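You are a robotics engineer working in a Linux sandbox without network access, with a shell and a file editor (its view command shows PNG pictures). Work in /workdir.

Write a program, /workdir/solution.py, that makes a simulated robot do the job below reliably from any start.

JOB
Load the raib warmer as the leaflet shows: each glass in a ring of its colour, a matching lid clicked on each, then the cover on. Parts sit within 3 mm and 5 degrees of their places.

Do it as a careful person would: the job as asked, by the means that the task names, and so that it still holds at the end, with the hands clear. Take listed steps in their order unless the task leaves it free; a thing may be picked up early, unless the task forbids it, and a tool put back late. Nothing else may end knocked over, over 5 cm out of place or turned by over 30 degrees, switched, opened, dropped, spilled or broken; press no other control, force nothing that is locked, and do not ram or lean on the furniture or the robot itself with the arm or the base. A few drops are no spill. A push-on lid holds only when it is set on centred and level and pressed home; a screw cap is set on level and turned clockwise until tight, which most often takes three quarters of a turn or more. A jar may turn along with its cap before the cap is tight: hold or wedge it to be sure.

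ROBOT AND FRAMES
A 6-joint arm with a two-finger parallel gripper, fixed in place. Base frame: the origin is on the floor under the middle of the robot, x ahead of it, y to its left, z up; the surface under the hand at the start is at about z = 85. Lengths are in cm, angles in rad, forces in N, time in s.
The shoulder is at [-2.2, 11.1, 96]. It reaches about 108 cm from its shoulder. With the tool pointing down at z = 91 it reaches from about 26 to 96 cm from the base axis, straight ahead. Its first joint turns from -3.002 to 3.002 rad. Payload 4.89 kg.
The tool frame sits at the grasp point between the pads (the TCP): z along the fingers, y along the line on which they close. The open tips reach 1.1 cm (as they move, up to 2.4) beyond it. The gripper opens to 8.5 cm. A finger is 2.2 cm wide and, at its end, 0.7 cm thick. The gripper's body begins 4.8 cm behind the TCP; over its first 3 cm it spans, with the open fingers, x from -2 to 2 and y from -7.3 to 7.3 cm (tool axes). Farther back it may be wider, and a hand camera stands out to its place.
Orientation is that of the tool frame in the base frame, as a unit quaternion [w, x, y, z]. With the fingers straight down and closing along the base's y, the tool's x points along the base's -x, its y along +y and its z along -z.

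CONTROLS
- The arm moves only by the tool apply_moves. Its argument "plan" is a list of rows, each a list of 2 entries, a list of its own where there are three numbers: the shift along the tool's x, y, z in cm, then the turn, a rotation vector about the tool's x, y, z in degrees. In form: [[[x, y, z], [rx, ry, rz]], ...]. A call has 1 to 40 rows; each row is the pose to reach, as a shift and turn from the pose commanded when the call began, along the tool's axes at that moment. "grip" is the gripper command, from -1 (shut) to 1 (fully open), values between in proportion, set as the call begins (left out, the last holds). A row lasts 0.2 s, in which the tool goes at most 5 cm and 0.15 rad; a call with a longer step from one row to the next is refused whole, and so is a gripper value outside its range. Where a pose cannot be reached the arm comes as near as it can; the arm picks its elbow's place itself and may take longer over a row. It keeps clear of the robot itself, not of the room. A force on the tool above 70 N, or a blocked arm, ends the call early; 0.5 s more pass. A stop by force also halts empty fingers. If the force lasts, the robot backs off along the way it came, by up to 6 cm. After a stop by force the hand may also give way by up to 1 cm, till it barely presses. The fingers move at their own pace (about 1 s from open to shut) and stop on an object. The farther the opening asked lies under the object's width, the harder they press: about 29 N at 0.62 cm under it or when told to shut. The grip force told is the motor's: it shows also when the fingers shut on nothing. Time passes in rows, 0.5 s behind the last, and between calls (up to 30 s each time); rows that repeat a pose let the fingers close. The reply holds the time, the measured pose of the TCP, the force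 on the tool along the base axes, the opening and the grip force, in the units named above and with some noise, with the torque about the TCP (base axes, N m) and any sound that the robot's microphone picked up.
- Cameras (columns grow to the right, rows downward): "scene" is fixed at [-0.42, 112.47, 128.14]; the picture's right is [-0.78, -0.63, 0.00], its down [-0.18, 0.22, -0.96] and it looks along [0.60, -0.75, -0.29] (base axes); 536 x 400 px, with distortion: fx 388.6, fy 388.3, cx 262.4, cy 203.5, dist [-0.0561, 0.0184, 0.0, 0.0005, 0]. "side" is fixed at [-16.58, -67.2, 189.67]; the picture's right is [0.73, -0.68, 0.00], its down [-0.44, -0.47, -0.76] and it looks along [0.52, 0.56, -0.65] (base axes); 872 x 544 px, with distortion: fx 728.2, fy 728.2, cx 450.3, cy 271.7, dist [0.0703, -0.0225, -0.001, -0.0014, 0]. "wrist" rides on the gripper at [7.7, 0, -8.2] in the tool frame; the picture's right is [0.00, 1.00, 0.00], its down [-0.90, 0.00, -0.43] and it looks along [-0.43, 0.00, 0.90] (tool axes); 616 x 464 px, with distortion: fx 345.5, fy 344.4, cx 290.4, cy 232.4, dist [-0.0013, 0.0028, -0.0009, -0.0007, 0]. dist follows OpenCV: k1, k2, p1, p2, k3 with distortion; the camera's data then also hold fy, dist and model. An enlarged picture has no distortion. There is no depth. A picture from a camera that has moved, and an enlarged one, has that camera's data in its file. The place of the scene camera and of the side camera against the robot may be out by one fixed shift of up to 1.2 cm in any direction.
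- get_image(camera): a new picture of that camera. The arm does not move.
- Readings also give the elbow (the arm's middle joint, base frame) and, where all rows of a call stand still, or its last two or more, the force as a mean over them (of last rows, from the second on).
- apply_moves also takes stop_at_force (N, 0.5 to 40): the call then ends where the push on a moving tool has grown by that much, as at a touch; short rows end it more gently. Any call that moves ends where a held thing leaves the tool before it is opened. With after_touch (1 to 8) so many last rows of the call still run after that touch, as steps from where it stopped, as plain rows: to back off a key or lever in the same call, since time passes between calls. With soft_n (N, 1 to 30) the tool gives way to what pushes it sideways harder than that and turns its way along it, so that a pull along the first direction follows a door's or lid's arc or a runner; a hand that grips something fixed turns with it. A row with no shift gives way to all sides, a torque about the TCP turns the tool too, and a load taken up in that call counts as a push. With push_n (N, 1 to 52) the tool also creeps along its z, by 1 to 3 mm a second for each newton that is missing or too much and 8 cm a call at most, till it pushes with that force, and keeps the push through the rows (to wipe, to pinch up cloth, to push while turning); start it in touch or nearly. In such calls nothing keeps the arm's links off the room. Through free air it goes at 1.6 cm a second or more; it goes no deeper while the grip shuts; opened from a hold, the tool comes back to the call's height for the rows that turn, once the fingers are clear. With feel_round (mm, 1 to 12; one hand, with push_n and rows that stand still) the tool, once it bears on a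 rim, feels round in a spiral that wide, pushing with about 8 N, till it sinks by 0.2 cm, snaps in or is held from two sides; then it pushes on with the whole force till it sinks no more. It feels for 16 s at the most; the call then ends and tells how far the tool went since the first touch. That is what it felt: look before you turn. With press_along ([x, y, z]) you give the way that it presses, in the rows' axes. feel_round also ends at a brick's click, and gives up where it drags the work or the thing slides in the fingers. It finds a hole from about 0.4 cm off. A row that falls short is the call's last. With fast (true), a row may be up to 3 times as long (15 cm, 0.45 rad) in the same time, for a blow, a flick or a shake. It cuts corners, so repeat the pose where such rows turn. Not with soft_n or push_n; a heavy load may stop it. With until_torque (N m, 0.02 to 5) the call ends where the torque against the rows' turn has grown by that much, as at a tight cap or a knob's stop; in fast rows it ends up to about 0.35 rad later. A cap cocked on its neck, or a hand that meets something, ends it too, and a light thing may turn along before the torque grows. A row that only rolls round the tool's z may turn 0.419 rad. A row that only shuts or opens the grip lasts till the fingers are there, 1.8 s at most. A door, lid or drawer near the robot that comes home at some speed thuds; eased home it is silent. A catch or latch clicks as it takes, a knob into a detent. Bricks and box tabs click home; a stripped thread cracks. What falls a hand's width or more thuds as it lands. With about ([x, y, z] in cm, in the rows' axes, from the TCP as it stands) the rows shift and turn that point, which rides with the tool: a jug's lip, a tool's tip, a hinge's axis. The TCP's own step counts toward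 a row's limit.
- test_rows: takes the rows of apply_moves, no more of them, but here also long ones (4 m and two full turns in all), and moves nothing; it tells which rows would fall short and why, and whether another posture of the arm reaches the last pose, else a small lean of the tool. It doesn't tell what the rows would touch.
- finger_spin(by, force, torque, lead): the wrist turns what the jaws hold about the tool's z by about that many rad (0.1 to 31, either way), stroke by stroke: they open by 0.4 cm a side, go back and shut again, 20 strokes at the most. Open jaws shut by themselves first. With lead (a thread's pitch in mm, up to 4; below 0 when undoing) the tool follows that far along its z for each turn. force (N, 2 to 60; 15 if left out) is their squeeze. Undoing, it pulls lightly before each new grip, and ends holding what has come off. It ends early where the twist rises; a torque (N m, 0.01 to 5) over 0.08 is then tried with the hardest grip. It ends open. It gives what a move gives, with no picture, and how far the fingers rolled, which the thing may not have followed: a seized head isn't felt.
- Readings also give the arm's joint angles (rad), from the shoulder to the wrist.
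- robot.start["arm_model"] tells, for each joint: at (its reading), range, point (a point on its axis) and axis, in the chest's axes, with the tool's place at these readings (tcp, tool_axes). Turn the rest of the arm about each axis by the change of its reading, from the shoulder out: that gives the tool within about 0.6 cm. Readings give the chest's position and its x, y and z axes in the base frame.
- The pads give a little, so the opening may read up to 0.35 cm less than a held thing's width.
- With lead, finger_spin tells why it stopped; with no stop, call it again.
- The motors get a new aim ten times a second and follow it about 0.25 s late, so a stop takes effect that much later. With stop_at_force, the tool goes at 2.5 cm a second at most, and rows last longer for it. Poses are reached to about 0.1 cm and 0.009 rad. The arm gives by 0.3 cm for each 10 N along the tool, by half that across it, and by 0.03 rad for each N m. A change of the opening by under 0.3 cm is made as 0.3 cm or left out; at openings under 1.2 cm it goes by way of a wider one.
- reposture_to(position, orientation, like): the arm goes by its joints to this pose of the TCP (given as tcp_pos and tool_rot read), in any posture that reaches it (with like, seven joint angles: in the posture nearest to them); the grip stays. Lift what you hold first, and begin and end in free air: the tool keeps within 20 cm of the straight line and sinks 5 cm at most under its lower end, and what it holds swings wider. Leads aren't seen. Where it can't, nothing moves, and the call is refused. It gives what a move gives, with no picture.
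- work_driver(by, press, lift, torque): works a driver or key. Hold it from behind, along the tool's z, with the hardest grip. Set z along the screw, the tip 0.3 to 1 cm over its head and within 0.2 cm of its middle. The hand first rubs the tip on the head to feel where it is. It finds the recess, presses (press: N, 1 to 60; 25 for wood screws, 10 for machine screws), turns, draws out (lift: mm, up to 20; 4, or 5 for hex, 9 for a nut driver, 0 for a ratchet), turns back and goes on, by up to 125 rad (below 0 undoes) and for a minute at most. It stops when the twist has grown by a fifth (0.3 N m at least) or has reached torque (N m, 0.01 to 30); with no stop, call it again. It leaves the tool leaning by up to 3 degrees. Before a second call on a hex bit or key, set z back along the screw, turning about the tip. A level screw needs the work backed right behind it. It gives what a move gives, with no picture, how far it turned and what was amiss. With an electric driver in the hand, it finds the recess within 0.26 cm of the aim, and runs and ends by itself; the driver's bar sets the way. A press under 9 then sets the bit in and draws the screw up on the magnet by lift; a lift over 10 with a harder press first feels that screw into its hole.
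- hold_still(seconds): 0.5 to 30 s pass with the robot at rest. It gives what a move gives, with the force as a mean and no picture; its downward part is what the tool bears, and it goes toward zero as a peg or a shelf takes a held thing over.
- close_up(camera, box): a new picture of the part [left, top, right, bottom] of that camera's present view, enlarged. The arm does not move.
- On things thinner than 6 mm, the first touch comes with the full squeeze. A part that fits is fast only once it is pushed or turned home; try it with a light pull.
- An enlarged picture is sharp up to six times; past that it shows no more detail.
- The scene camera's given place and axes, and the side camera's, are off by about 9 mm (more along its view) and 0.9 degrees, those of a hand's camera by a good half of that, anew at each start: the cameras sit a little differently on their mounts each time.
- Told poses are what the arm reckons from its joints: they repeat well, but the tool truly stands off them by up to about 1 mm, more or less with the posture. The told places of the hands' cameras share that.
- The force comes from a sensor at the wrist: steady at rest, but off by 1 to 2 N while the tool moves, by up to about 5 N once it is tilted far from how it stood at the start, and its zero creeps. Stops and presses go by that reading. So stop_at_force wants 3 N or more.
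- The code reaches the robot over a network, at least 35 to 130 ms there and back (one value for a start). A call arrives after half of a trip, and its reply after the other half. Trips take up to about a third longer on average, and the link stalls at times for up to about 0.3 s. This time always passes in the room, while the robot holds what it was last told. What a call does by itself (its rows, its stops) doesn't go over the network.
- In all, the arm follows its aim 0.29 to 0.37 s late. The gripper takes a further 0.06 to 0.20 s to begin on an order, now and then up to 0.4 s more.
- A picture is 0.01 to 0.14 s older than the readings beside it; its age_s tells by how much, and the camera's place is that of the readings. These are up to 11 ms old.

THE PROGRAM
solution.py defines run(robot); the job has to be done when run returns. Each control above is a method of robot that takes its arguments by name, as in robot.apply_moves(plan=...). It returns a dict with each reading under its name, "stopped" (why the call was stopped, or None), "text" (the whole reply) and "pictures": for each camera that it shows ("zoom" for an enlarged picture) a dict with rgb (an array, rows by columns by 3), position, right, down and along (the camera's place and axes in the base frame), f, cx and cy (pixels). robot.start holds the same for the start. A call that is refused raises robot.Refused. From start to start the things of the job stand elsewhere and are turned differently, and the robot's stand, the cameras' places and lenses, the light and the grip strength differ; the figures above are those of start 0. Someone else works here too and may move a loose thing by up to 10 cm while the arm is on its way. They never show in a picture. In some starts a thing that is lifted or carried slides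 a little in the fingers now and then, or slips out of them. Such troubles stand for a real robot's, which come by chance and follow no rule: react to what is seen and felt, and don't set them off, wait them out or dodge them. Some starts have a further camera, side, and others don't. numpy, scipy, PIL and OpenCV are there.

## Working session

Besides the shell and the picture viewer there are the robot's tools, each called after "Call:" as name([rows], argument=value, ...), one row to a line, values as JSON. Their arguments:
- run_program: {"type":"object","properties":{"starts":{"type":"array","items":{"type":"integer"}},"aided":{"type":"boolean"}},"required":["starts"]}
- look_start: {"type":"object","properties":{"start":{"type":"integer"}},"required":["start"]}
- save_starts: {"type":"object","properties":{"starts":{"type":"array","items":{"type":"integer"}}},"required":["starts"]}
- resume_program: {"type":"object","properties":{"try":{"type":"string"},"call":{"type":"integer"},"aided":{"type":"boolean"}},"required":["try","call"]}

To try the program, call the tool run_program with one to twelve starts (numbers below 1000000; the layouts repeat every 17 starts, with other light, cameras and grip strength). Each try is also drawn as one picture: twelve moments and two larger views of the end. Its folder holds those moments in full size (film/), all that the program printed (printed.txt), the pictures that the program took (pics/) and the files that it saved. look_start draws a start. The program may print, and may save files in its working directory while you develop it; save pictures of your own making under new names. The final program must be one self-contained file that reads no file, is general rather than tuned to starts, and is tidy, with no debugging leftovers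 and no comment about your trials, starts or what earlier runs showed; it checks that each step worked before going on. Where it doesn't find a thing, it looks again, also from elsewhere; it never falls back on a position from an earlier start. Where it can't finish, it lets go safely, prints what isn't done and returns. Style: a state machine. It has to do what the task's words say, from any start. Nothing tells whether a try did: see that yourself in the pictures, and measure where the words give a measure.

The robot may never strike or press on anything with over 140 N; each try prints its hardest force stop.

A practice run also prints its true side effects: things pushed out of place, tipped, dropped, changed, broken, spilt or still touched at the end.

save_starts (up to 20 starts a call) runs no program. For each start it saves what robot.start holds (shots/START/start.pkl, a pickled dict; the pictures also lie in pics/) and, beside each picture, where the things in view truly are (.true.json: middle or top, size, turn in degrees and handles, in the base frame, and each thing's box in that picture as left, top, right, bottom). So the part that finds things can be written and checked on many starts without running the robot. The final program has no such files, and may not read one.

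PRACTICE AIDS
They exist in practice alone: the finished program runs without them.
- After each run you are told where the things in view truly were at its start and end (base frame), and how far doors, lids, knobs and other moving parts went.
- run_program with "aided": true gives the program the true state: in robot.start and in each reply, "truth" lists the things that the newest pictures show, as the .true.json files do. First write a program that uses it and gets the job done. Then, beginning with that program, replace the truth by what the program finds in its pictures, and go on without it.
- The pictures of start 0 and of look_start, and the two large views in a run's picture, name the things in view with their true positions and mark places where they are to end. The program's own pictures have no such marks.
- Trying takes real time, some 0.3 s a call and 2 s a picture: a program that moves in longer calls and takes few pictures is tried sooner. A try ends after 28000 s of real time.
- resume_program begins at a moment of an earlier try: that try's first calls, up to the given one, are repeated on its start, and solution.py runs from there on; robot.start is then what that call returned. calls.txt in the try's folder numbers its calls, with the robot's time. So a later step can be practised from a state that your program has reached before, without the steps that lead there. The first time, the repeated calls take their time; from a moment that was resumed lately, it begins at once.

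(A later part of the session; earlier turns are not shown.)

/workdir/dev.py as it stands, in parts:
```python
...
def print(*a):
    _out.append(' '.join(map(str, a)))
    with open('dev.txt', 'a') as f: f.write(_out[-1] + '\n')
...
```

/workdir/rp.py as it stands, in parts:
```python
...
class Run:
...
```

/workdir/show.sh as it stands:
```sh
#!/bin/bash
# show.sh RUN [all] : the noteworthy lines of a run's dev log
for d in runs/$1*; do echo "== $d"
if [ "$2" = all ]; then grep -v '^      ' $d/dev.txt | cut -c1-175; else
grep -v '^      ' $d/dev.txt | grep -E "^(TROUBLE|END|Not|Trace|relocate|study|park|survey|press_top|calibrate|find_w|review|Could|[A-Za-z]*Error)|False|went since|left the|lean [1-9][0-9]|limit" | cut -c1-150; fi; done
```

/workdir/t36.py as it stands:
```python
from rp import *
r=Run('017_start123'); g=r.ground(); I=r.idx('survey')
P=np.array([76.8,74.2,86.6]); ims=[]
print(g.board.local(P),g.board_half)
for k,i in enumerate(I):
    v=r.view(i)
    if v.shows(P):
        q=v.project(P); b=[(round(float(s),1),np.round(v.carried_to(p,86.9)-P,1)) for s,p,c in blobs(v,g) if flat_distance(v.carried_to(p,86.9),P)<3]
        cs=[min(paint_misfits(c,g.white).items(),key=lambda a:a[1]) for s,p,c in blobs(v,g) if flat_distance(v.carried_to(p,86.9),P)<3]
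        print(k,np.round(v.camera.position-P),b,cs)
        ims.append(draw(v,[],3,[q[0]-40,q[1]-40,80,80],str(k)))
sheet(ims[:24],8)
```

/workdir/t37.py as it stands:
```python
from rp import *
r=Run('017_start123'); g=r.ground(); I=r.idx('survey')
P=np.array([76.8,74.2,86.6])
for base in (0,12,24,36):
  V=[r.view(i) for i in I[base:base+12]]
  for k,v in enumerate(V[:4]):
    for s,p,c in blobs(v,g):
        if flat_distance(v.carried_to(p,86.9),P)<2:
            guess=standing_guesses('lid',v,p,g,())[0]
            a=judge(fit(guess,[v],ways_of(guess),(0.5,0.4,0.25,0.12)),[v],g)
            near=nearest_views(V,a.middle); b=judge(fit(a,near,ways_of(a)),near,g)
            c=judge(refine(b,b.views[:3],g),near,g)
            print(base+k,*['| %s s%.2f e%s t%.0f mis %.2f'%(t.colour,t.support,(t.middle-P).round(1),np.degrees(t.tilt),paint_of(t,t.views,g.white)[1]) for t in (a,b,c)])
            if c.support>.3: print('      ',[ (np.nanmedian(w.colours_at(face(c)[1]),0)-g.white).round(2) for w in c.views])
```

Call:
run_program(starts=[138,139,140,141,142,143,145,146,147,149,150,151], aided=true)

```text
start 138: the program ran to its end; ended at 1171 s after 594 calls; force stops 0; side effects: none; picture: runs/018_start138/film.png
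truly, at the start (base frame, cm): raib warmer middle [73.5, 15.9, 88.5], turned 3.0 degrees; white raib glass middle [69.2, -1.0, 89.3], turned -90.0 degrees; pink raib glass middle [77.4, -2.2, 89.3], turned -135.0 degrees; green raib glass middle [77.4, -9.0, 89.3], turned -90.0 degrees; pink raib glass middle [69.2, -9.0, 89.3], turned -90.0 degrees; green raib glass middle [69.5, -15.5, 89.3], turned -175.0 degrees; pink raib glass middle [77.4, -17.0, 89.3], turned -90.0 degrees; green raib glass middle [87.4, -24.8, 87.3], turned -92.0 degrees; warmer cover middle [69.2, 42.0, 91.2], turned -90.0 degrees; white lid middle [61.0, 58.5, 86.8], turned -90.0 degrees; pink lid middle [77.4, 58.5, 86.8], turned -90.0 degrees; green lid middle [68.3, 64.0, 86.7], turned -58.0 degrees; pink lid middle [58.1, -24.9, 86.8], turned 126.0 degrees; green lid middle [61.0, -1.0, 86.8], turned -90.0 degrees; pink lid middle [67.1, -25.8, 86.8], turned 147.0 degrees; green lid middle [58.6, -11.6, 86.8], turned -45.0 degrees
truly, at the end (base frame, cm): raib warmer middle [73.5, 15.9, 88.5], turned 3.0 degrees; white raib glass middle [73.6, 16.0, 92.5], turned -90.0 degrees; pink raib glass middle [69.8, 21.7, 92.5], turned -131.0 degrees; green raib glass middle [76.8, 22.0, 92.5], turned -74.0 degrees; pink raib glass middle [80.4, 16.4, 92.5], turned -106.0 degrees; green raib glass middle [66.7, 15.6, 92.5], turned -163.0 degrees; pink raib glass middle [70.4, 9.8, 92.5], turned -84.0 degrees; green raib glass middle [77.4, 10.3, 92.5], turned -33.0 degrees; warmer cover middle [69.2, 42.0, 91.2], turned -90.0 degrees; white lid middle [73.6, 16.0, 95.5], turned -90.0 degrees; pink lid middle [80.4, 16.4, 95.5], turned -100.0 degrees; green lid middle [68.4, 64.0,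 86.7], turned -58.0 degrees; pink lid middle [69.8, 21.7, 95.5], turned 135.0 degrees; green lid middle [76.8, 22.0, 95.5], turned 34.0 degrees; pink lid middle [70.4, 9.8, 95.5], turned 148.0 degrees; green lid middle [66.7, 15.6, 95.5], turned -51.0 degrees
END done 13 calls 594 clock 1170.9 troubles 9

start 139: the program ran to its end; ended at 769 s after 395 calls; force stops 0; side effects: none; picture: runs/018_start139/film.png
truly, at the start (base frame, cm): raib warmer middle [79.2, 16.5, 88.5], turned -90.0 degrees; white raib glass middle [79.2, -1.0, 89.3], turned -90.0 degrees; pink raib glass middle [87.4, -1.0, 89.3], turned -90.0 degrees; green raib glass middle [87.4, -9.0, 89.3], turned -90.0 degrees; pink raib glass middle [79.8, -8.1, 89.3], turned 92.0 degrees; green raib glass middle [79.2, -15.0, 89.3], turned 176.0 degrees; pink raib glass middle [87.4, -17.0, 89.3], turned -90.0 degrees; green raib glass middle [86.6, -23.7, 89.3], turned 4.0 degrees; warmer cover middle [79.2, 42.0, 91.2], turned -90.0 degrees; white lid middle [76.5, 57.8, 86.8], turned -5.0 degrees; pink lid middle [87.4, 58.5, 86.8], turned -90.0 degrees; green lid middle [76.0, 68.4, 85.6], turned 5.0 degrees; pink lid middle [71.0, -9.0, 86.8], turned -90.0 degrees; green lid middle [71.0, -1.0, 86.8], turned -90.0 degrees; pink lid middle [73.6, -21.8, 86.8], turned 12.0 degrees; green lid middle [63.9, -17.7, 85.6], turned 58.0 degrees
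truly, at the end (base frame, cm): raib warmer middle [79.2, 16.5, 88.5], turned -90.0 degrees; white raib glass middle [79.3, 16.6, 92.5], turned -80.0 degrees; pink raib glass middle [79.2, 9.7, 92.5], turned -49.0 degrees; green raib glass middle [79.3, 23.5, 92.5], turned -102.0 degrees; pink raib glass middle [73.3, 19.9, 92.5], turned 88.0 degrees; green raib glass middle [85.3, 13.2, 92.5], turned 177.0 degrees; pink raib glass middle [85.2, 20.1, 92.5], turned -91.0 degrees; green raib glass middle [73.2, 13.2, 92.5], turned 34.0 degrees; warmer cover middle [79.3, 16.6, 94.4], turned -90.0 degrees; white lid middle [79.3, 16.6, 95.5], turned -3.0 degrees; pink lid middle [73.3, 19.9, 95.5], turned -94.0 degrees; green lid middle [79.3, 23.5, 95.5], turned 15.0 degrees; pink lid middle [85.2, 20.1, 95.5], turned -125.0 degrees; green lid middle [73.2, 13.2, 95.5], turned 30.0 degrees; pink lid middle [79.2, 9.7, 95.5], turned 17.0 degrees; green lid middle [85.3, 13.2, 95.5], turned 57.0 degrees
END done 15 calls 395 clock 768.8 troubles 0

start 140: the program ran to its end; ended at 688 s after 356 calls; force stops 0; side effects: none; picture: runs/018_start140/film.png
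truly, at the start (base frame, cm): raib warmer middle [69.2, 26.5, 88.5], turned -90.0 degrees; white raib glass middle [69.2, 9.0, 89.3], turned -90.0 degrees; pink raib glass middle [77.4, 9.0, 89.3], turned -90.0 degrees; green raib glass middle [79.8, 0.7, 89.3], turned -36.0 degrees; pink raib glass middle [69.2, 1.0, 89.3], turned -90.0 degrees; green raib glass middle [69.2, -7.0, 89.3], turned -90.0 degrees; pink raib glass middle [77.4, -7.0, 89.3], turned -90.0 degrees; green raib glass middle [78.0, -17.8, 89.3], turned -54.0 degrees; warmer cover middle [69.2, 52.0, 91.2], turned -90.0 degrees; white lid middle [61.0, 68.5, 86.8], turned -90.0 degrees; pink lid middle [76.8, 74.2, 86.6], turned -77.0 degrees; green lid middle [60.6, 76.6, 85.6], turned 36.0 degrees; pink lid middle [61.9, 1.8, 86.8], turned 8.0 degrees; green lid middle [61.0, 9.0, 86.8], turned -90.0 degrees; pink lid middle [69.1, -14.4, 86.8], turned 45.0 degrees; green lid middle [46.2, -1.6, 85.6], turned 168.0 degrees
truly, at the end (base frame, cm): raib warmer middle [69.2, 26.6, 88.5], turned -90.0 degrees; white raib glass middle [69.3, 26.6, 92.5], turned -83.0 degrees; pink raib glass middle [75.2, 30.1, 92.5], turned -119.0 degrees; green raib glass middle [75.1, 23.2, 92.5], turned -30.0 degrees; pink raib glass middle [63.2, 30.1, 92.5], turned -88.0 degrees; green raib glass middle [63.2, 23.2, 92.5], turned -90.0 degrees; pink raib glass middle [69.2, 19.8, 92.5], turned -70.0 degrees; green raib glass middle [69.1, 33.5, 92.5], turned -23.0 degrees; warmer cover middle [69.3, 26.8, 94.4], turned -90.0 degrees; white lid middle [69.3, 26.6, 95.5], turned -89.0 degrees; pink lid middle [75.2, 30.1, 95.5], turned 27.0 degrees; green lid middle [75.1, 23.2, 95.5], turned -76.0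 degrees; pink lid middle [69.2, 19.8, 95.5], turned 3.0 degrees; green lid middle [69.1, 33.5, 95.5], turned -87.0 degrees; pink lid middle [63.2, 30.1, 95.5], turned 45.0 degrees; green lid middle [63.2, 23.2, 95.5], turned 167.0 degrees
END done 15 calls 356 clock 687.9 troubles 0

start 141: the program ran to its end; ended at 691 s after 346 calls; force stops 0; side effects: none; picture: runs/018_start141/film.png
truly, at the start (base frame, cm): raib warmer middle [54.9, 42.9, 88.5], turned -45.0 degrees; white raib glass middle [67.3, 30.5, 89.3], turned -45.0 degrees; pink raib glass middle [73.1, 36.3, 89.3], turned -45.0 degrees; green raib glass middle [78.8, 30.7, 89.3], turned -45.0 degrees; pink raib glass middle [73.0, 24.9, 89.3], turned -45.0 degrees; green raib glass middle [77.6, 19.7, 89.3], turned -126.0 degrees; pink raib glass middle [84.4, 25.0, 89.3], turned -45.0 degrees; green raib glass middle [87.8, 18.7, 89.3], turned 81.0 degrees; warmer cover middle [30.5, 55.9, 91.2], turned 42.0 degrees; white lid middle [17.1, 83.6, 85.6], turned -54.0 degrees; pink lid middle [26.8, 82.4, 86.5], turned -131.0 degrees; green lid middle [11.4, 78.3, 85.6], turned 39.0 degrees; pink lid middle [61.7, 6.9, 85.6], turned 115.0 degrees; green lid middle [63.0, 22.6, 86.8], turned 80.0 degrees; pink lid middle [81.1, 10.4, 86.8], turned -45.0 degrees; green lid middle [75.5, 3.8, 86.5], turned 72.0 degrees
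truly, at the end (base frame, cm): raib warmer middle [55.0, 42.9, 88.5], turned -45.0 degrees; white raib glass middle [55.1, 43.0, 92.5], turned -48.0 degrees; pink raib glass middle [56.8, 49.6, 92.5], turned -45.0 degrees; green raib glass middle [53.2, 36.2, 92.5], turned -10.0 degrees; pink raib glass middle [48.4, 41.2, 92.5], turned -45.0 degrees; green raib glass middle [50.2, 47.9, 92.5], turned -121.0 degrees; pink raib glass middle [59.9, 38.1, 92.5], turned -70.0 degrees; green raib glass middle [61.7, 44.6, 92.5], turned 87.0 degrees; warmer cover middle [55.0, 43.1, 94.4], turned 41.0 degrees; white lid middle [55.1, 43.0, 95.5], turned -53.0 degrees; pink lid middle [59.9, 38.1, 95.5], turned -160.0 degrees; green lid middle [50.2, 47.9, 95.5], turned -125.0 degrees; pink lid middle [56.8, 49.6, 95.5], turned 75.0 degrees; green lid middle [61.7, 44.6, 95.5], turned 75.0 degrees; pink lid middle [48.4, 41.2, 95.5], turned -54.0 degrees; green lid middle [53.2, 36.2, 95.5], turned -109.0 degrees
END done 15 calls 346 clock 691.1 troubles 0

start 142: the program ran to its end; ended at 977 s after 467 calls; force stops 0; side effects: none; picture: runs/018_start142/film.png
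truly, at the start (base frame, cm): raib warmer middle [69.2, 26.5, 88.5], turned -90.0 degrees; white raib glass middle [66.6, 8.0, 89.3], turned 67.0 degrees; pink raib glass middle [77.4, 9.0, 89.3], turned -90.0 degrees; green raib glass middle [68.3, 0.0, 89.3], turned 2.0 degrees; pink raib glass middle [51.3, -18.9, 87.3], turned -91.0 degrees; green raib glass middle [87.5, -15.7, 87.3], turned 91.0 degrees; pink raib glass middle [77.4, -7.0, 89.3], turned -90.0 degrees; green raib glass middle [76.0, 1.3, 89.3], turned 71.0 degrees; warmer cover middle [69.2, 52.0, 91.2], turned -90.0 degrees; white lid middle [61.3, 74.9, 86.4], turned -77.0 degrees; pink lid middle [77.4, 68.5, 86.8], turned -90.0 degrees; green lid middle [68.9, 72.3, 86.8], turned -124.0 degrees; pink lid middle [46.8, -8.1, 85.6], turned -179.0 degrees; green lid middle [57.7, 9.0, 86.8], turned -165.0 degrees; pink lid middle [64.7, -18.2, 86.8], turned -33.0 degrees; green lid middle [60.0, -8.5, 86.8], turned 0.0 degrees
truly, at the end (base frame, cm): raib warmer middle [69.3, 26.4, 88.5], turned -90.0 degrees; white raib glass middle [69.3, 26.4, 92.5], turned 68.0 degrees; pink raib glass middle [69.3, 19.5, 92.5], turned -50.0 degrees; green raib glass middle [69.4, 33.3, 92.5], turned 35.0 degrees; pink raib glass middle [75.3, 29.8, 92.5], turned -120.0 degrees; green raib glass middle [75.2, 22.9, 92.5], turned -130.0 degrees; pink raib glass middle [63.3, 29.9, 92.5], turned -91.0 degrees; green raib glass middle [63.1, 23.0, 92.5], turned 102.0 degrees; warmer cover middle [69.5, 26.4, 94.4], turned -90.0 degrees; white lid middle [69.3, 26.4, 95.5], turned -113.0 degrees; pink lid middle [63.3, 29.9, 95.5], turned -100.0 degrees; green lid middle [69.4, 33.3, 95.5], turned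 -111.0 degrees; pink lid middle [69.3, 19.5, 95.5], turned -164.0 degrees; green lid middle [75.2, 22.9, 95.5], turned 135.0 degrees; pink lid middle [75.3, 29.8, 95.5], turned 38.0 degrees; green lid middle [63.1, 23.0, 95.5], turned 0.0 degrees
END done 15 calls 467 clock 976.9 troubles 1

start 143: the program ran to its end; ended at 1065 s after 494 calls; force stops 0; side effects: none; picture: runs/018_start143/film.png
truly, at the start (base frame, cm): raib warmer middle [64.2, 11.5, 88.5], turned -90.0 degrees; white raib glass middle [64.2, -6.0, 89.3], turned -90.0 degrees; pink raib glass middle [81.8, -5.1, 87.3], turned -90.0 degrees; green raib glass middle [74.8, -14.7, 89.3], turned -92.0 degrees; pink raib glass middle [67.3, -12.1, 89.3], turned -95.0 degrees; green raib glass middle [64.2, -22.0, 89.3], turned -90.0 degrees; pink raib glass middle [72.4, -24.8, 89.3], turned -21.0 degrees; green raib glass middle [73.3, -33.9, 89.3], turned 96.0 degrees; warmer cover middle [64.2, 37.0, 91.2], turned -90.0 degrees; white lid middle [67.2, 64.9, 85.6], turned -50.0 degrees; pink lid middle [72.4, 53.5, 86.8], turned -90.0 degrees; green lid middle [57.0, 53.9, 86.8], turned 117.0 degrees; pink lid middle [44.2, -32.4, 85.6], turned -29.0 degrees; green lid middle [56.0, -6.0, 86.8], turned -90.0 degrees; pink lid middle [60.1, -31.4, 86.8], turned -176.0 degrees; green lid middle [51.0, -17.9, 86.4], turned 129.0 degrees
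truly, at the end (base frame, cm): raib warmer middle [64.1, 11.5, 88.5], turned -90.0 degrees; white raib glass middle [64.2, 11.5, 92.5], turned -90.0 degrees; pink raib glass middle [70.0, 14.9, 92.5], turned 105.0 degrees; green raib glass middle [64.1, 18.4, 92.5], turned 174.0 degrees; pink raib glass middle [64.1, 4.5, 92.5], turned -116.0 degrees; green raib glass middle [70.0, 7.9, 92.5], turned -27.0 degrees; pink raib glass middle [58.3, 15.0, 92.5], turned -21.0 degrees; green raib glass middle [58.0, 8.2, 92.5], turned 99.0 degrees; warmer cover middle [64.0, 11.7, 94.4], turned -90.0 degrees; white lid middle [64.2, 11.5, 95.5], turned -53.0 degrees; pink lid middle [70.0, 14.9, 95.5], turned -86.0 degrees; green lid middle [58.0, 8.2, 95.5], turned 118.0 degrees; pink lid middle [58.3, 15.0, 95.5], turned -31.0 degrees; green lid middle [64.1, 18.4, 95.5], turned -27.0 degrees; pink lid middle [64.1, 4.5, 95.5], turned -174.0 degrees; green lid middle [70.0, 7.9, 95.5], turned 145.0 degrees
END done 15 calls 494 clock 1065.3 troubles 2

start 145: the program ran to its end; ended at 623 s after 333 calls; force stops 0; side effects: none; picture: runs/018_start145/film.png
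truly, at the start (base frame, cm): raib warmer middle [57.6, 27.7, 88.5], turned -2.0 degrees; white raib glass middle [64.2, 9.0, 89.3], turned -90.0 degrees; pink raib glass middle [71.1, 9.4, 89.3], turned 114.0 degrees; green raib glass middle [75.0, -0.1, 89.3], turned -93.0 degrees; pink raib glass middle [64.2, 1.0, 89.3], turned -90.0 degrees; green raib glass middle [64.2, -7.0, 89.3], turned -90.0 degrees; pink raib glass middle [74.0, -11.6, 89.3], turned -141.0 degrees; green raib glass middle [66.6, -13.8, 89.3], turned -110.0 degrees; warmer cover middle [64.2, 52.0, 91.2], turned -90.0 degrees; white lid middle [61.6, 68.2, 86.8], turned 8.0 degrees; pink lid middle [72.4, 68.5, 86.8], turned -90.0 degrees; green lid middle [68.7, 80.6, 85.6], turned -84.0 degrees; pink lid middle [51.9, -15.7, 86.8], turned -21.0 degrees; green lid middle [55.0, 2.8, 86.8], turned -102.0 degrees; pink lid middle [59.7, -15.0, 86.8], turned -90.0 degrees; green lid middle [40.8, -1.3, 85.6], turned 165.0 degrees
truly, at the end (base frame, cm): raib warmer middle [57.6, 27.7, 88.5], turned -2.0 degrees; white raib glass middle [57.7, 27.7, 92.5], turned -90.0 degrees; pink raib glass middle [54.0, 21.8, 92.5], turned 115.0 degrees; green raib glass middle [61.0, 21.5, 92.5], turned 27.0 degrees; pink raib glass middle [54.5, 33.8, 92.5], turned -94.0 degrees; green raib glass middle [50.8, 27.9, 92.5], turned -25.0 degrees; pink raib glass middle [64.5, 27.6, 92.5], turned -145.0 degrees; green raib glass middle [61.3, 33.6, 92.5], turned -105.0 degrees; warmer cover middle [57.8, 27.7, 94.4], turned -89.0 degrees; white lid middle [57.7, 27.7, 95.5], turned 7.0 degrees; pink lid middle [54.5, 33.8, 95.5], turned -75.0 degrees; green lid middle [61.3, 33.6, 95.5], turned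 -106.0 degrees; pink lid middle [64.5, 27.6, 95.5], turned -24.0 degrees; green lid middle [50.8, 27.9, 95.5], turned -102.0 degrees; pink lid middle [54.0, 21.8, 95.5], turned -91.0 degrees; green lid middle [61.0, 21.5, 95.5], turned 176.0 degrees
END done 15 calls 333 clock 622.8 troubles 0

start 146: the program ran to its end; ended at 787 s after 400 calls; force stops 0; side effects: none; picture: runs/018_start146/film.png
truly, at the start (base frame, cm): raib warmer middle [69.2, 21.5, 88.5], turned -90.0 degrees; white raib glass middle [70.5, 5.4, 89.3], turned -34.0 degrees; pink raib glass middle [77.4, 4.0, 89.3], turned -90.0 degrees; green raib glass middle [77.4, -4.0, 89.3], turned -90.0 degrees; pink raib glass middle [69.2, -4.0, 89.3], turned -90.0 degrees; green raib glass middle [69.2, -12.0, 89.3], turned -90.0 degrees; pink raib glass middle [77.4, -12.0, 89.3], turned -90.0 degrees; green raib glass middle [87.5, -19.7, 87.3], turned -93.0 degrees; warmer cover middle [69.2, 47.0, 91.2], turned -90.0 degrees; white lid middle [61.1, 70.4, 86.3], turned -164.0 degrees; pink lid middle [72.7, 74.6, 85.6], turned -116.0 degrees; green lid middle [74.8, 62.5, 86.8], turned 74.0 degrees; pink lid middle [56.7, -12.3, 86.7], turned 40.0 degrees; green lid middle [59.9, 3.9, 86.8], turned -99.0 degrees; pink lid middle [70.5, -19.0, 86.8], turned 153.0 degrees; green lid middle [55.2, -20.8, 86.3], turned 166.0 degrees
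truly, at the end (base frame, cm): raib warmer middle [69.2, 21.5, 88.5], turned -90.0 degrees; white raib glass middle [69.2, 21.6, 92.5], turned -33.0 degrees; pink raib glass middle [75.1, 25.0, 92.5], turned -90.0 degrees; green raib glass middle [69.2, 28.4, 92.5], turned -60.0 degrees; pink raib glass middle [63.2, 25.0, 92.5], turned -90.0 degrees; green raib glass middle [63.2, 18.1, 92.5], turned -91.0 degrees; pink raib glass middle [69.2, 14.7, 92.5], turned -60.0 degrees; green raib glass middle [75.1, 18.1, 92.5], turned 158.0 degrees; warmer cover middle [69.2, 21.7, 94.4], turned -90.0 degrees; white lid middle [69.2, 21.6, 95.5], turned 176.0 degrees; pink lid middle [63.2, 25.0, 95.5], turned -176.0 degrees; green lid middle [63.2, 18.1, 95.5], turned 43.0 degrees; pink lid middle [75.1, 25.0, 95.5], turned 18.0 degrees; green lid middle [69.2, 28.4, 95.5], turned -9.0 degrees; pink lid middle [69.2, 14.7, 95.5], turned 168.0 degrees; green lid middle [75.1, 18.1, 95.5], turned 107.0 degrees
END done 15 calls 400 clock 787.4 troubles 0

start 147: the program ran to its end; ended at 731 s after 383 calls; force stops 0; side effects: none; picture: runs/018_start147/film.png
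truly, at the start (base frame, cm): raib warmer middle [69.2, 26.5, 88.5], turned -90.0 degrees; white raib glass middle [70.1, -11.2, 89.3], turned -47.0 degrees; pink raib glass middle [77.4, 9.0, 89.3], turned -90.0 degrees; green raib glass middle [67.1, 9.6, 89.3], turned -9.0 degrees; pink raib glass middle [69.2, 1.0, 89.3], turned -90.0 degrees; green raib glass middle [63.2, -12.4, 89.3], turned 3.0 degrees; pink raib glass middle [78.6, -12.5, 89.3], turned 46.0 degrees; green raib glass middle [71.5, -18.5, 89.3], turned -88.0 degrees; warmer cover middle [69.2, 52.0, 91.2], turned -90.0 degrees; white lid middle [65.3, 67.9, 86.8], turned 136.0 degrees; pink lid middle [62.7, 80.7, 85.6], turned -164.0 degrees; green lid middle [75.4, 74.5, 86.5], turned 98.0 degrees; pink lid middle [60.4, -1.5, 86.8], turned -156.0 degrees; green lid middle [56.4, 7.7, 86.6], turned -58.0 degrees; pink lid middle [57.6, -19.8, 86.5], turned 21.0 degrees; green lid middle [49.5, -3.6, 85.6], turned 27.0 degrees
truly, at the end (base frame, cm): raib warmer middle [69.2, 26.5, 88.5], turned -90.0 degrees; white raib glass middle [69.3, 26.5, 92.5], turned -48.0 degrees; pink raib glass middle [69.2, 19.6, 92.5], turned -61.0 degrees; green raib glass middle [75.3, 23.2, 92.5], turned -30.0 degrees; pink raib glass middle [63.2, 30.0, 92.5], turned -90.0 degrees; green raib glass middle [69.3, 33.4, 92.5], turned 32.0 degrees; pink raib glass middle [75.1, 30.0, 92.5], turned 46.0 degrees; green raib glass middle [63.2, 23.0, 92.5], turned -59.0 degrees; warmer cover middle [69.2, 26.6, 94.4], turned -89.0 degrees; white lid middle [69.3, 26.5, 95.5], turned 136.0 degrees; pink lid middle [63.2, 30.0, 95.5], turned 136.0 degrees; green lid middle [75.3, 23.2, 95.5], turned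 121.0 degrees; pink lid middle [69.2, 19.6, 95.5], turned -141.0 degrees; green lid middle [63.2, 23.0, 95.5], turned -25.0 degrees; pink lid middle [75.1, 30.0, 95.5], turned 147.0 degrees; green lid middle [69.3, 33.4, 95.5], turned 107.0 degrees
END done 15 calls 383 clock 731.4 troubles 0

start 149: the program ran to its end; ended at 880 s after 461 calls; force stops 0; side effects: none; picture: runs/018_start149/film.png
truly, at the start (base frame, cm): raib warmer middle [77.2, 25.4, 88.5], turned 1.0 degrees; white raib glass middle [74.2, 9.0, 89.3], turned -90.0 degrees; pink raib glass middle [82.4, 9.0, 89.3], turned -90.0 degrees; green raib glass middle [83.4, 2.3, 89.3], turned 110.0 degrees; pink raib glass middle [74.2, 1.0, 89.3], turned -90.0 degrees; green raib glass middle [74.2, -7.0, 89.3], turned -90.0 degrees; pink raib glass middle [85.9, -8.7, 89.3], turned 48.0 degrees; green raib glass middle [83.7, -17.7, 89.3], turned 104.0 degrees; warmer cover middle [74.2, 52.0, 91.2], turned -90.0 degrees; white lid middle [66.4, 79.9, 85.6], turned -61.0 degrees; pink lid middle [82.4, 68.5, 86.8], turned -90.0 degrees; green lid middle [74.2, 68.5, 86.8], turned -90.0 degrees; pink lid middle [61.7, 1.5, 86.7], turned 112.0 degrees; green lid middle [66.0, 9.0, 86.8], turned -90.0 degrees; pink lid middle [72.2, -15.5, 86.8], turned 128.0 degrees; green lid middle [62.4, -7.1, 86.8], turned 54.0 degrees
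truly, at the end (base frame, cm): raib warmer middle [77.2, 25.4, 88.5], turned 1.0 degrees; white raib glass middle [77.3, 25.4, 92.5], turned -89.0 degrees; pink raib glass middle [73.8, 19.3, 92.5], turned -92.0 degrees; green raib glass middle [80.8, 19.4, 92.5], turned 109.0 degrees; pink raib glass middle [73.8, 31.3, 92.5], turned -90.0 degrees; green raib glass middle [80.5, 31.4, 92.5], turned -80.0 degrees; pink raib glass middle [84.1, 25.4, 92.5], turned 75.0 degrees; green raib glass middle [70.3, 25.3, 92.5], turned 104.0 degrees; warmer cover middle [77.2, 25.3, 94.4], turned -90.0 degrees; white lid middle [77.3, 25.4, 95.5], turned -66.0 degrees; pink lid middle [73.8, 31.3, 95.5], turned -125.0 degrees; green lid middle [70.3, 25.3, 95.5], turned -91.0 degrees; pink lid middle [84.1, 25.4, 95.5], turned 124.0 degrees; green lid middle [80.8, 19.4, 95.5], turned -111.0 degrees; pink lid middle [73.8, 19.3, 95.5], turned 144.0 degrees; green lid middle [80.5, 31.4, 95.5], turned -28.0 degrees
END done 15 calls 461 clock 879.9 troubles 0

start 150: the program ran to its end; ended at 926 s after 450 calls; force stops 0; side effects: none; picture: runs/018_start150/film.png
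truly, at the start (base frame, cm): raib warmer middle [74.2, 11.5, 88.5], turned -90.0 degrees; white raib glass middle [74.2, -6.0, 89.3], turned -90.0 degrees; pink raib glass middle [85.9, -6.3, 89.3], turned -49.0 degrees; green raib glass middle [82.4, -14.0, 89.3], turned -90.0 degrees; pink raib glass middle [56.6, -33.3, 87.3], turned 90.0 degrees; green raib glass middle [78.1, -24.4, 89.3], turned 176.0 degrees; pink raib glass middle [91.7, -26.0, 87.3], turned -94.0 degrees; green raib glass middle [74.9, -14.0, 89.3], turned -131.0 degrees; warmer cover middle [74.2, 37.0, 91.2], turned -90.0 degrees; white lid middle [66.0, 53.5, 86.8], turned -90.0 degrees; pink lid middle [72.5, 68.2, 85.6], turned 3.0 degrees; green lid middle [81.1, 53.2, 86.8], turned -156.0 degrees; pink lid middle [56.9, -13.5, 85.6], turned 84.0 degrees; green lid middle [67.3, -7.1, 86.8], turned 11.0 degrees; pink lid middle [71.2, -32.4, 86.8], turned 106.0 degrees; green lid middle [62.6, -26.1, 86.8], turned 78.0 degrees
truly, at the end (base frame, cm): raib warmer middle [74.2, 11.5, 88.5], turned -90.0 degrees; white raib glass middle [74.3, 11.6, 92.5], turned -90.0 degrees; pink raib glass middle [68.2, 15.0, 92.5], turned -42.0 degrees; green raib glass middle [80.3, 8.2, 92.5], turned -120.0 degrees; pink raib glass middle [80.3, 15.0, 92.5], turned 137.0 degrees; green raib glass middle [68.2, 8.1, 92.5], turned -175.0 degrees; pink raib glass middle [74.3, 4.6, 92.5], turned 168.0 degrees; green raib glass middle [74.1, 18.4, 92.5], turned -101.0 degrees; warmer cover middle [74.3, 11.6, 94.4], turned -89.0 degrees; white lid middle [74.3, 11.6, 95.5], turned -93.0 degrees; pink lid middle [68.2, 15.0, 95.5], turned -42.0 degrees; green lid middle [74.1, 18.4, 95.5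], turned 55.0 degrees; pink lid middle [80.3, 15.0, 95.5], turned 174.0 degrees; green lid middle [80.3, 8.2, 95.5], turned -51.0 degrees; pink lid middle [74.3, 4.6, 95.5], turned 112.0 degrees; green lid middle [68.2, 8.1, 95.5], turned 44.0 degrees
END done 15 calls 450 clock 926.3 troubles 1

start 151: the program ran to its end; ended at 592 s after 320 calls; force stops 0; side effects: none; picture: runs/018_start151/film.png
truly, at the start (base frame, cm): raib warmer middle [69.2, 1.5, 88.5], turned -90.0 degrees; white raib glass middle [78.3, -43.8, 89.3], turned -109.0 degrees; pink raib glass middle [72.2, -18.1, 89.3], turned 163.0 degrees; green raib glass middle [80.1, -25.6, 89.3], turned 81.0 degrees; pink raib glass middle [62.2, -35.6, 89.3], turned -169.0 degrees; green raib glass middle [69.2, -32.0, 89.3], turned -90.0 degrees; pink raib glass middle [80.4, -33.2, 89.3], turned -123.0 degrees; green raib glass middle [63.6, -42.5, 89.3], turned 3.0 degrees; warmer cover middle [69.2, 27.0, 91.2], turned -90.0 degrees; white lid middle [66.6, 54.9, 85.6], turned 86.0 degrees; pink lid middle [76.3, 46.0, 86.8], turned -164.0 degrees; green lid middle [64.0, 42.7, 86.8], turned -67.0 degrees; pink lid middle [60.3, -26.7, 86.8], turned 132.0 degrees; green lid middle [61.0, -16.0, 86.8], turned -90.0 degrees; pink lid middle [71.0, -42.1, 86.8], turned -91.0 degrees; green lid middle [49.6, -27.0, 85.6], turned -96.0 degrees
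truly, at the end (base frame, cm): raib warmer middle [69.2, 1.5, 88.5], turned -90.0 degrees; white raib glass middle [69.1, 1.5, 92.5], turned -109.0 degrees; pink raib glass middle [69.3, -5.5, 92.5], turned 123.0 degrees; green raib glass middle [75.1, -2.1, 92.5], turned 104.0 degrees; pink raib glass middle [75.1, 4.9, 92.5], turned -140.0 degrees; green raib glass middle [63.1, -2.0, 92.5], turned -87.0 degrees; pink raib glass middle [63.1, 4.8, 92.5], turned -124.0 degrees; green raib glass middle [69.1, 8.3, 92.5], turned 22.0 degrees; warmer cover middle [69.1, 1.3, 94.4], turned -90.0 degrees; white lid middle [69.1, 1.5, 95.5], turned 85.0 degrees; pink lid middle [63.1, 4.8, 95.5], turned 179.0 degrees; green lid middle [69.1, 8.3, 95.5], turned -58.0 degrees; pink lid middle [69.3, -5.5, 95.5], turned 147.0 degrees; green lid middle [75.1, -2.1, 95.5], turned -91.0 degrees; pink lid middle [75.1, 4.9, 95.5], turned -30.0 degrees; green lid middle [63.1, -2.0, 95.5], turned -96.0 degrees
END done 15 calls 320 clock 592.0 troubles 0
```

```bash
cd /workdir && ./show.sh 018 | grep -v "went since" | grep -v "^press_top" | grep -v "^find_w" | grep -v "^calib"| cut -c1-135 | head -190
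```

```text
== runs/018_start138
survey [16] 35.4s 
survey [40] 14.7s 
grip [84] 0.3s gap 4.56 lean 10 pitch 10 roll 18
grip [101] 0.3s gap 4.61 lean 10 pitch 10 roll -25
   ~ 124 [69.17 -8.84 95.39] F [0.2, -0.5, -0.2] gap 3.28 ['stopped in row 2: the held thing left the tool; the commande']
TROUBLE in grip call 124 the arm was stopped (stopped in row 2: the held thing left the tool; the commanded pose is now the measured on
pink glass: the arm was stopped (stopped in row 2: the held thing left the tool; the commanded pose is now the measured one)
relocate [127] 4.6s 
grip [155] 0.3s gap 4.61 lean 10 pitch 10 roll -19
study [188] 0.5s green glass [ 87.35 -24.72  87.15] err [-0.05  0.08 -0.15] tilt 89/90
grip [201] 0.1s gap 4.52 lean 16 pitch 105 roll -26
park [207] 0.2s tilt 90 lean 14
study [216] 0.4s green glass [ 42.29 -29.05  87.15] err [-0.01  0.05 -0.15] tilt 90/90
grip [226] 0.1s gap 4.52 lean 40 pitch 50 roll -82
park [232] 0.2s tilt 0 lean 49
study [284] 0.5s pink lid [ 58.02 -24.77  86.71] err [-0.08  0.13 -0.09] tilt 1/0
grip [335] 0.3s gap 5.0 lean 10 pitch 10 roll 150
study [376] 0.5s green lid [ 58.51 -11.48  86.68] err [-0.09  0.12 -0.12] tilt 1/0
TROUBLE in choose call 404 it was not found
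survey [406] 4.4s 
TROUBLE in choose call 431 it was not found
survey [433] 4.1s 
TROUBLE in choose call 458 it was not found
survey [460] 3.6s 
TROUBLE in choose call 485 it was not found
survey [487] 4.3s 
TROUBLE in choose call 512 it was not found
survey [514] 4.3s 
TROUBLE in choose call 539 it was not found
survey [541] 3.5s 
TROUBLE in choose call 566 it was not found
survey [568] 4.2s 
TROUBLE in choose call 593 it was not found
Not done: the green lid is not in its place.
Not done: the cover is not in its place.
END done 13 calls 594 clock 1170.9
== runs/018_start139
survey [16] 14.1s 
grip [77] 0.4s gap 4.51 lean 15 pitch 15 roll 0
   there False s0.07 moved [0. 0. 0.] err [ 7.89 -4.9   0.05] tilt 0/0
relocate [118] 2.3s 
grip [180] 0.4s gap 5.0 lean 30 pitch 30 roll -115
park [211] 0.5s tilt 0 lean 0
grip [221] 0.2s gap 5.0 lean 30 pitch 30 roll -2
study [269] 0.5s pink lid [71.01 -8.88 86.77] err [ 0.01  0.12 -0.03] tilt 1/0
grip [306] 0.2s gap 5.0 lean 25 pitch 25 roll -45
END done 15 calls 395 clock 768.8
== runs/018_start140
survey [16] 10.9s 
   there False s0.04 moved [0. 0. 0.] err [ 7.39 -2.27 -0.02] tilt 0/0
relocate [76] 12.6s 
grip [85] 0.4s gap 4.54 lean 15 pitch 15 roll -27
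grip [154] 0.3s gap 4.54 lean 15 pitch 15 roll -10
study [228] 0.3s pink lid [76.64 74.56 86.47] err [-0.16  0.26 -0.13] tilt 23/24
grip [241] 0.2s gap 5.0 lean 36 pitch 55 roll 153
park [247] 0.8s tilt 0 lean 44
grip [315] 0.2s gap 4.97 lean 15 pitch 15 roll -35
END done 15 calls 356 clock 687.9
== runs/018_start141
survey [16] 29.6s 
grip [59] 0.3s gap 4.56 lean 10 pitch 10 roll -23
grip [93] 0.3s gap 4.56 lean 10 pitch 10 roll -22
grip [145] 0.3s gap 4.56 lean 10 pitch 10 roll -28
study [225] 0.3s pink lid [26.78 82.48 86.48] err [-0.02 -0.02 -0.02] tilt 22/22
grip [236] 0.2s gap 5.04 lean 15 pitch 10 roll -36
study [294] 0.3s green lid [75.58  3.89 86.39] err [ 0.08  0.09 -0.11] tilt 20/21
grip [303] 0.1s gap 5.0 lean 16 pitch 5 roll -86
study [321] 0.7s cover [30.56 55.88 91.3 ] err [-0.04 -0.02  0.1 ] tilt 0/0
END done 15 calls 346 clock 691.1
== runs/018_start142
survey [16] 22.6s 
   ~ 65 [77.25  8.92 95.39] F [0.2, -1.1, -0.7] gap 2.24 ['stopped in row 2: the held thing left the tool; the commande']
TROUBLE in grip call 65 the arm was stopped (stopped in row 2: the held thing left the tool; the commanded pose is now the measured one
pink glass: the arm was stopped (stopped in row 2: the held thing left the tool; the commanded pose is now the measured one)
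relocate [68] 9.3s 
grip [77] 0.4s gap 4.51 lean 15 pitch 15 roll -28
grip [94] 0.3s gap 4.61 lean 10 pitch 10 roll -4
study [109] 0.5s pink glass [ 51.35 -18.99  87.27] err [ 0.05 -0.09 -0.03] tilt 92/90
grip [121] 0.1s gap 4.61 lean 43 pitch 50 roll -50
park [127] 0.5s tilt 0 lean 48
study [186] 0.5s green glass [ 87.64 -15.79  87.25] err [ 0.14 -0.09 -0.05] tilt 89/90
grip [199] 0.1s gap 4.61 lean 19 pitch 105 roll -22
park [205] 0.7s tilt 90 lean 15
study [214] 0.4s green glass [42.05 23.81 87.26] err [ 0.05 -0.19 -0.04] tilt 89/90
grip [223] 0.1s gap 4.54 lean 40 pitch 50 roll -136
park [229] 0.7s tilt 0 lean 50
study [255] 0.4s white lid [61.48 74.75 86.33] err [ 0.18 -0.15 -0.07] tilt 19/19
grip [265] 0.1s gap 5.06 lean 12 pitch 30 roll -37
park [295] 0.4s tilt 0 lean 0
grip [304] 0.2s gap 4.99 lean 25 pitch 25 roll 6
study [367] 0.5s green lid [69.05 72.19 86.75] err [ 0.15 -0.11 -0.05] tilt 1/0
grip [377] 0.2s gap 4.99 lean 19 pitch 20 roll -41
study [419] 0.5s green lid [57.77  8.92 86.91] err [ 0.07 -0.08  0.11] tilt 0/0
END done 15 calls 467 clock 976.9
== runs/018_start143
survey [16] 14.5s 
   there False s0.27 moved [0. 0. 0.] err [-4.9  -7.99 -0.01] tilt 0/0
relocate [64] 7.4s 
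grip [73] 0.4s gap 4.6 lean 10 pitch 10 roll -33
grip [90] 0.3s gap 4.55 lean 10 pitch 10 roll -16
study [106] 0.6s pink glass [81.94 -5.03 86.98] err [ 0.14  0.07 -0.32] tilt 89/90
   ~ 125 [82.02 -4.94 92.12] F [0.6, -1.3, 0.9] gap 0.0 ['stopped in row 2: the held thing left the tool; the commande']
TROUBLE in grip call 125 the arm was stopped (stopped in row 2: the held thing left the tool; the commanded pose is now the measured on
pink glass: the arm was stopped (stopped in row 2: the held thing left the tool; the commanded pose is now the measured one)
relocate [128] 10.2s 
study [136] 0.5s pink glass [84.42 -5.03 87.05] err [ 0.12  0.07 -0.25] tilt 89/90
grip [150] 0.2s gap 4.55 lean 16 pitch 105 roll -15
park [156] 0.8s tilt 90 lean 16
survey [165] 23.8s 
study [189] 0.5s pink glass [37.51 32.36 86.95] err [ 0.01  0.16 -0.35] tilt 90/90
grip [199] 0.1s gap 4.52 lean 40 pitch 50 roll -133
park [205] 0.7s tilt 0 lean 49
survey [213] 18.2s 
grip [258] 0.3s gap 4.6 lean 15 pitch 15 roll -24
TROUBLE in set_in call 310 it bears on the rim
study [448] 0.3s green lid [ 50.99 -17.78  86.26] err [ 0.09  0.12 -0.14] tilt 19/20
grip [458] 0.1s gap 4.99 lean 20 pitch 0 roll -60
END done 15 calls 494 clock 1065.3
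== runs/018_start145
survey [16] 14.6s 
grip [93] 0.4s gap 4.55 lean 15 pitch 15 roll -22
grip [144] 0.3s gap 4.6 lean 15 pitch 15 roll -12
grip [185] 0.3s gap 4.99 lean 15 pitch 15 roll 168
study [227] 0.3s pink lid [ 51.96 -15.7   86.66] err [ 0.16 -0.   -0.04] tilt 28/29
grip [236] 0.1s gap 4.99 lean 19 pitch 10 roll -58
grip [255] 0.2s gap 5.04 lean 35 pitch 35 roll -35
END done 15 calls 333 clock 622.8
== runs/018_start146
survey [16] 20.1s 
grip [76] 0.4s gap 4.6 lean 10 pitch 10 roll -21
grip [93] 0.3s gap 4.6 lean 10 pitch 10 roll -8
grip [110] 0.3s gap 4.6 lean 10 pitch 10 roll -15
study [142] 0.5s green glass [ 87.37 -19.74  87.3 ] err [-0.13 -0.04  0.  ] tilt 89/90
grip [155] 0.1s gap 4.48 lean 16 pitch 105 roll -22
park [161] 0.8s tilt 90 lean 15
study [170] 0.4s green glass [41.45 18.7  87.27] err [-0.05 -0.1  -0.03] tilt 90/90
grip [179] 0.1s gap 4.52 lean 40 pitch 50 roll -140
park [185] 0.6s tilt 0 lean 51
study [211] 0.4s white lid [61.17 70.38 86.31] err [ 0.07 -0.02  0.01] tilt 15/16
grip [245] 0.2s gap 5.04 lean 30 pitch 30 roll -41
study [286] 0.4s pink lid [ 56.57 -12.31  86.62] err [-0.03 -0.01 -0.08] tilt 25/25
grip [296] 0.1s gap 5.04 lean 24 pitch 0 roll -52
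grip [337] 0.3s gap 5.0 lean 10 pitch 10 roll 153
study [354] 0.4s green lid [ 55.14 -20.84  86.25] err [-0.06 -0.04 -0.05] tilt 15/16
grip [363] 0.1s gap 5.0 lean 11 pitch 5 roll -68
END done 15 calls 400 clock 787.4
== runs/018_start147
survey [16] 10.4s 
   there False s0.04 moved [0. 0. 0.] err [-5.73  8.23  0.05] tilt 0/0
relocate [64] 6.7s 
grip [90] 0.3s gap 4.6 lean 10 pitch 10 roll -4
grip [107] 0.4s gap 4.6 lean 15 pitch 15 roll -21
grip [196] 0.2s gap 4.96 lean 25 pitch 25 roll -34
study [237] 0.3s pink lid [ 57.63 -19.7   86.34] err [ 0.13  0.1  -0.06] tilt 19/20
grip [249] 0.2s gap 4.96 lean 10 pitch 15 roll 75
study [291] 0.4s green lid [56.5   7.71 86.44] err [ 0.1   0.01 -0.16] tilt 22/24
grip [302] 0.1s gap 5.04 lean 22 pitch 0 roll -7
study [319] 0.4s green lid [75.52 74.49 86.41] err [ 0.12 -0.01 -0.09] tilt 22/21
grip [331] 0.2s gap 4.96 lean 35 pitch 55 roll 147
park [337] 0.6s tilt 0 lean 55
END done 15 calls 383 clock 731.4
== runs/018_start149
survey [16] 16.4s 
study [74] 0.8s pink glass [85.78 -8.61 89.32] err [-0.12  0.09  0.02] tilt 180/0
grip [85] 0.4s gap 4.6 lean 15 pitch 165 roll -17
park [91] 2.2s tilt 180 lean 16
   there False s0.20 moved [0. 0. 0.] err [9.38 0.22 0.02] tilt 0/0
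relocate [107] 11.3s 
study [132] 0.7s pink glass [ 48.31 -19.07  88.12] err [0.01 0.03 0.02] tilt 180/0
grip [144] 0.2s gap 4.52 lean 45 pitch 135 roll 35
park [150] 0.7s tilt 90 lean 45
study [158] 0.4s pink glass [ 49.92 -21.49  87.32] err [-0.08  0.01  0.02] tilt 91/90
grip [168] 0.1s gap 4.6 lean 42 pitch 50 roll -86
park [174] 0.7s tilt 0 lean 48
grip [239] 0.3s gap 4.6 lean 15 pitch 15 roll -9
grip [258] 0.2s gap 5.02 lean 30 pitch 30 roll -35
park [288] 0.4s tilt 0 lean 0
grip [297] 0.2s gap 5.02 lean 35 pitch 35 roll 4
study [338] 0.3s pink lid [61.69  1.45 86.57] err [-0.01 -0.05 -0.13] tilt 25/26
grip [349] 0.1s gap 5.05 lean 25 pitch 0 roll -4
study [367] 0.4s green lid [62.32 -7.12 86.74] err [-0.08 -0.02 -0.06] tilt 0/0
grip [398] 0.1s gap 5.05 lean 20 pitch 20 roll 18
END done 15 calls 461 clock 879.9
== runs/018_start150
survey [16] 18.1s 
   there False s0.19 moved [0. 0. 0.] err [ 4.89 -2.86  0.13] tilt 0/0
relocate [65] 17.9s 
study [90] 0.6s pink glass [ 91.73 -25.95  87.24] err [ 0.03  0.05 -0.06] tilt 89/90
grip [103] 0.1s gap 4.47 lean 12 pitch 100 roll -22
```

```bash
cd /workdir && sed -i 's/^r=Run.*$/r=Run("018_start138"); g=r.ground(); I=r.idx("survey")/; s/^P=np.array(\[76.8,74.2,86.6\])/P=np.array([68.3,64.0,86.7])/' t36.py t37.py && python3 t36.py | head -14; python3 t37.py | head -30; python3 -c "
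from rp import *
r=Run('018_start138')
print([t for e in r.log[8:20] for t in e['truth'] if 'green lid' in t['name'] and t['centre'][1]>50][0])"
```

```text
[-47.79  -0.72   1.7 ] [46.88 11.88]
0 [-29.  -0.  36.] [(14.3, array([0.7, 0. , 0.2]))] [(('lid', 'green'), np.float64(0.24442791402497133))]
1 [-12. -11.  35.] [(5.6, array([1.3, 0.1, 0.2]))] [(('lid', 'green'), np.float64(0.1794012672271627))]
2 [-27. -16.  37.] [(9.8, array([0.8, 0.1, 0.2]))] [(('lid', 'green'), np.float64(0.24832762025855223))]
3 [ -7. -25.  37.] [(1.6, array([-0.5,  0.5,  0.2]))] [(('lid', 'white'), np.float64(0.05694821803676199))]
4 [-27. -34.  37.] [(2.6, array([-0.8, -1.7,  0.2])), (4.0, array([0.6, 0.4, 0.2]))] [(('lid', 'green'), np.float64(0.296460967388006)), (('lid', 'green'), np.float64(0.24488334390909924))]
12 [-8. -9. 30.] [(4.2, array([1.3, 0.2, 0.2]))] [(('lid', 'green'), np.float64(0.1991720561258055))]
13 [-18. -12.  36.] [(8.5, array([1.1, 0.1, 0.2]))] [(('lid', 'green'), np.float64(0.19204970862454654))]
14 [ -4. -23.  34.] [(1.8, array([-0.6,  0.4,  0.2]))] [(('lid', 'white'), np.float64(0.04485745204500319))]
15 [-15. -28.  37.] [(1.4, array([-1. ,  0.5,  0.2]))] [(('lid', 'white'), np.float64(0.1907636605004435))]
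16 [  3. -38.  37.] [] []
17 [-15. -48.  37.] [] []
24 [-38.   9.  37.] [(15.6, array([ 0.8, -0.5,  0.2]))] [(('lid', 'green'), np.float64(0.21415771271728753))]
25 [-12.  -3.  36.] [(7.0, array([1.2, 0. , 0.2]))] [(('lid', 'green'), np.float64(0.1777663031970154))]
0 | green s0.18 e[ 0.8 -0.  -1. ] t16 mis 0.24 | green s0.35 e[ 0.1  0.  -0.3] t23 mis 0.25 | green s0.43 e[ 0.1  0.  -0.2] t27 mis 0.25
       [array([-0.26,  0.45,  0.07], dtype=float32), array([-0.13,  0.47,  0.18], dtype=float32), array([0.46, 0.58, 0.74], dtype=float32), array([-0.05,  0.37,  0.22], dtype=float32)]
1 | green s0.02 e[ 1.4  0.5 -1.1] t5 mis 0.15 | green s-0.05 e[ 0.7  0.1 -0.9] t20 mis 0.25 | green s0.43 e[ 0.  -0.  -0.2] t27 mis 0.25
       [array([-0.26,  0.45,  0.07], dtype=float32), array([-0.13,  0.47,  0.18], dtype=float32), array([0.46, 0.57, 0.74], dtype=float32), array([-0.05,  0.37,  0.23], dtype=float32)]
2 | green s-0.11 e[ 1.   0.5 -1.1] t6 mis 0.23 | green s0.35 e[ 0.1  0.  -0.4] t23 mis 0.25 | green s0.43 e[ 0.1  0.  -0.2] t27 mis 0.25
       [array([-0.26,  0.45,  0.07], dtype=float32), array([-0.13,  0.47,  0.18], dtype=float32), array([0.46, 0.57, 0.74], dtype=float32), array([-0.06,  0.37,  0.22], dtype=float32)]
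3 | white s0.26 e[ 0.1  0.9 -1.1] t9 mis 0.09 | green s0.43 e[ 0.   0.  -0.2] t27 mis 0.25 | green s0.43 e[ 0.  -0.  -0.2] t27 mis 0.25
       [array([-0.26,  0.45,  0.07], dtype=float32), array([-0.13,  0.47,  0.18], dtype=float32), array([0.46, 0.58, 0.74], dtype=float32), array([-0.05,  0.36,  0.23], dtype=float32)]
12 | green s-0.15 e[ 1.4  0.4 -1.1] t6 mis 0.18 | green s0.02 e[ 0.7  0.3 -1.1] t20 mis 0.19 | green s0.24 e[ 0.3  0.2 -0.8] t25 mis 0.19
13 | green s-0.07 e[ 1.3  0.4 -1. ] t7 mis 0.20 | white s-0.31 e[ 0.7  0.4 -1.3] t16 mis 0.31 | green s0.06 e[ 0.1 -0.  -1.1] t0 mis 0.22
14 | white s0.02 e[-0.1  0.6 -1.2] t12 mis 0.16 | green s0.08 e[ 0.1  0.  -0.7] t22 mis 0.22 | green s0.28 e[ 0.1  0.1 -0.5] t22 mis 0.22
15 | white s0.03 e[-0.5  1.1 -1.1] t7 mis 0.16 | white s-0.06 e[-0.1  1.  -1.3] t9 mis 0.19 | white s0.47 e[ 0.1  0.4 -0.6] t26 mis 0.16
       [array([0.41, 0.59, 0.67], dtype=float32), array([0.18, 0.49, 0.45], dtype=float32)]
24 | green s0.05 e[ 1.2 -0.3 -1.1] t8 mis 0.22 | green s-0.02 e[ 0.8 -0.1 -0.9] t14 mis 0.23 | green s0.46 e[ 0.1  0.1 -0.2] t26 mis 0.24
       [array([-0.32,  0.4 ,  0.02], dtype=float32), array([0.41, 0.56, 0.68], dtype=float32), array([-0.19,  0.47,  0.12], dtype=float32), array([-0.23,  0.34,  0.07], dtype=float32)]
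25 | green s-0.04 e[ 1.2  0.2 -1. ] t2 mis 0.16 | green s0.03 e[ 0.5  0.  -0.7] t17 mis 0.23 | green s0.47 e[ 0.   0.1 -0.2] t26 mis 0.24
       [array([-0.23,  0.34,  0.07], dtype=float32), array([-0.32,  0.4 ,  0.02], dtype=float32), array([0.41, 0.56, 0.68], dtype=float32), array([-0.19,  0.47,  0.12], dtype=float32)]
26 | green s0.06 e[ 0.9  0.3 -1. ] t15 mis 0.25 | green s0.46 e[ 0.   0.1 -0.2] t26 mis 0.24 | green s0.47 e[ 0.1  0.1 -0.2] t26 mis 0.24
       [array([-0.32,  0.4 ,  0.02], dtype=float32), array([-0.23,  0.34,  0.07], dtype=float32), array([0.41, 0.56, 0.68], dtype=float32), array([-0.19,  0.47,  0.12], dtype=float32)]
27 | white s-0.05 e[-0.5  0.9 -1. ] t2 mis 0.13 | green s-0.17 e[-0.2  0.6 -1.1] t3 mis 0.23 | green s0.10 e[ 0.1  0.1 -1.1] t0 mis 0.20
27 | white s0.14 e[ 1.7  1.1 -1.1] t1 mis 0.09 | green s-0.17 e[ 1.3  0.7 -1.1] t13 mis 0.23 | green s-0.04 e[ 0.9  0.3 -1. ] t26 mis 0.25
37 | green s-0.08 e[ 0.9  0.2 -1.1] t10 mis 0.24 | green s0.21 e[ 0.3  0.1 -0.5] t18 mis 0.25 | green s0.46 e[ 0.   0.1 -0.1] t26 mis 0.24
       [array([-0.18,  0.46,  0.14], dtype=float32), array([0.01, 0.47, 0.3 ], dtype=float32)]
39 | green s0.03 e[ 0.9  1.1 -1.1] t9 mis 0.20 | green s0.46 e[ 0.1  0.1 -0.2] t26 mis 0.24 | green s0.46 e[ 0.   0.  -0.1] t26 mis 0.24
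       [array([-0.18,  0.46,  0.14], dtype=float32), array([0.01, 0.47, 0.3 ], dtype=float32)]
{'name': 'green lid', 'centre': [68.3, 64.0, 86.7], 'size': [5.0, 5.0, 1.3], 'yaw': -58.0, 'tilt': 26, 'foot_top_z': [84.6, 88.8]}
```

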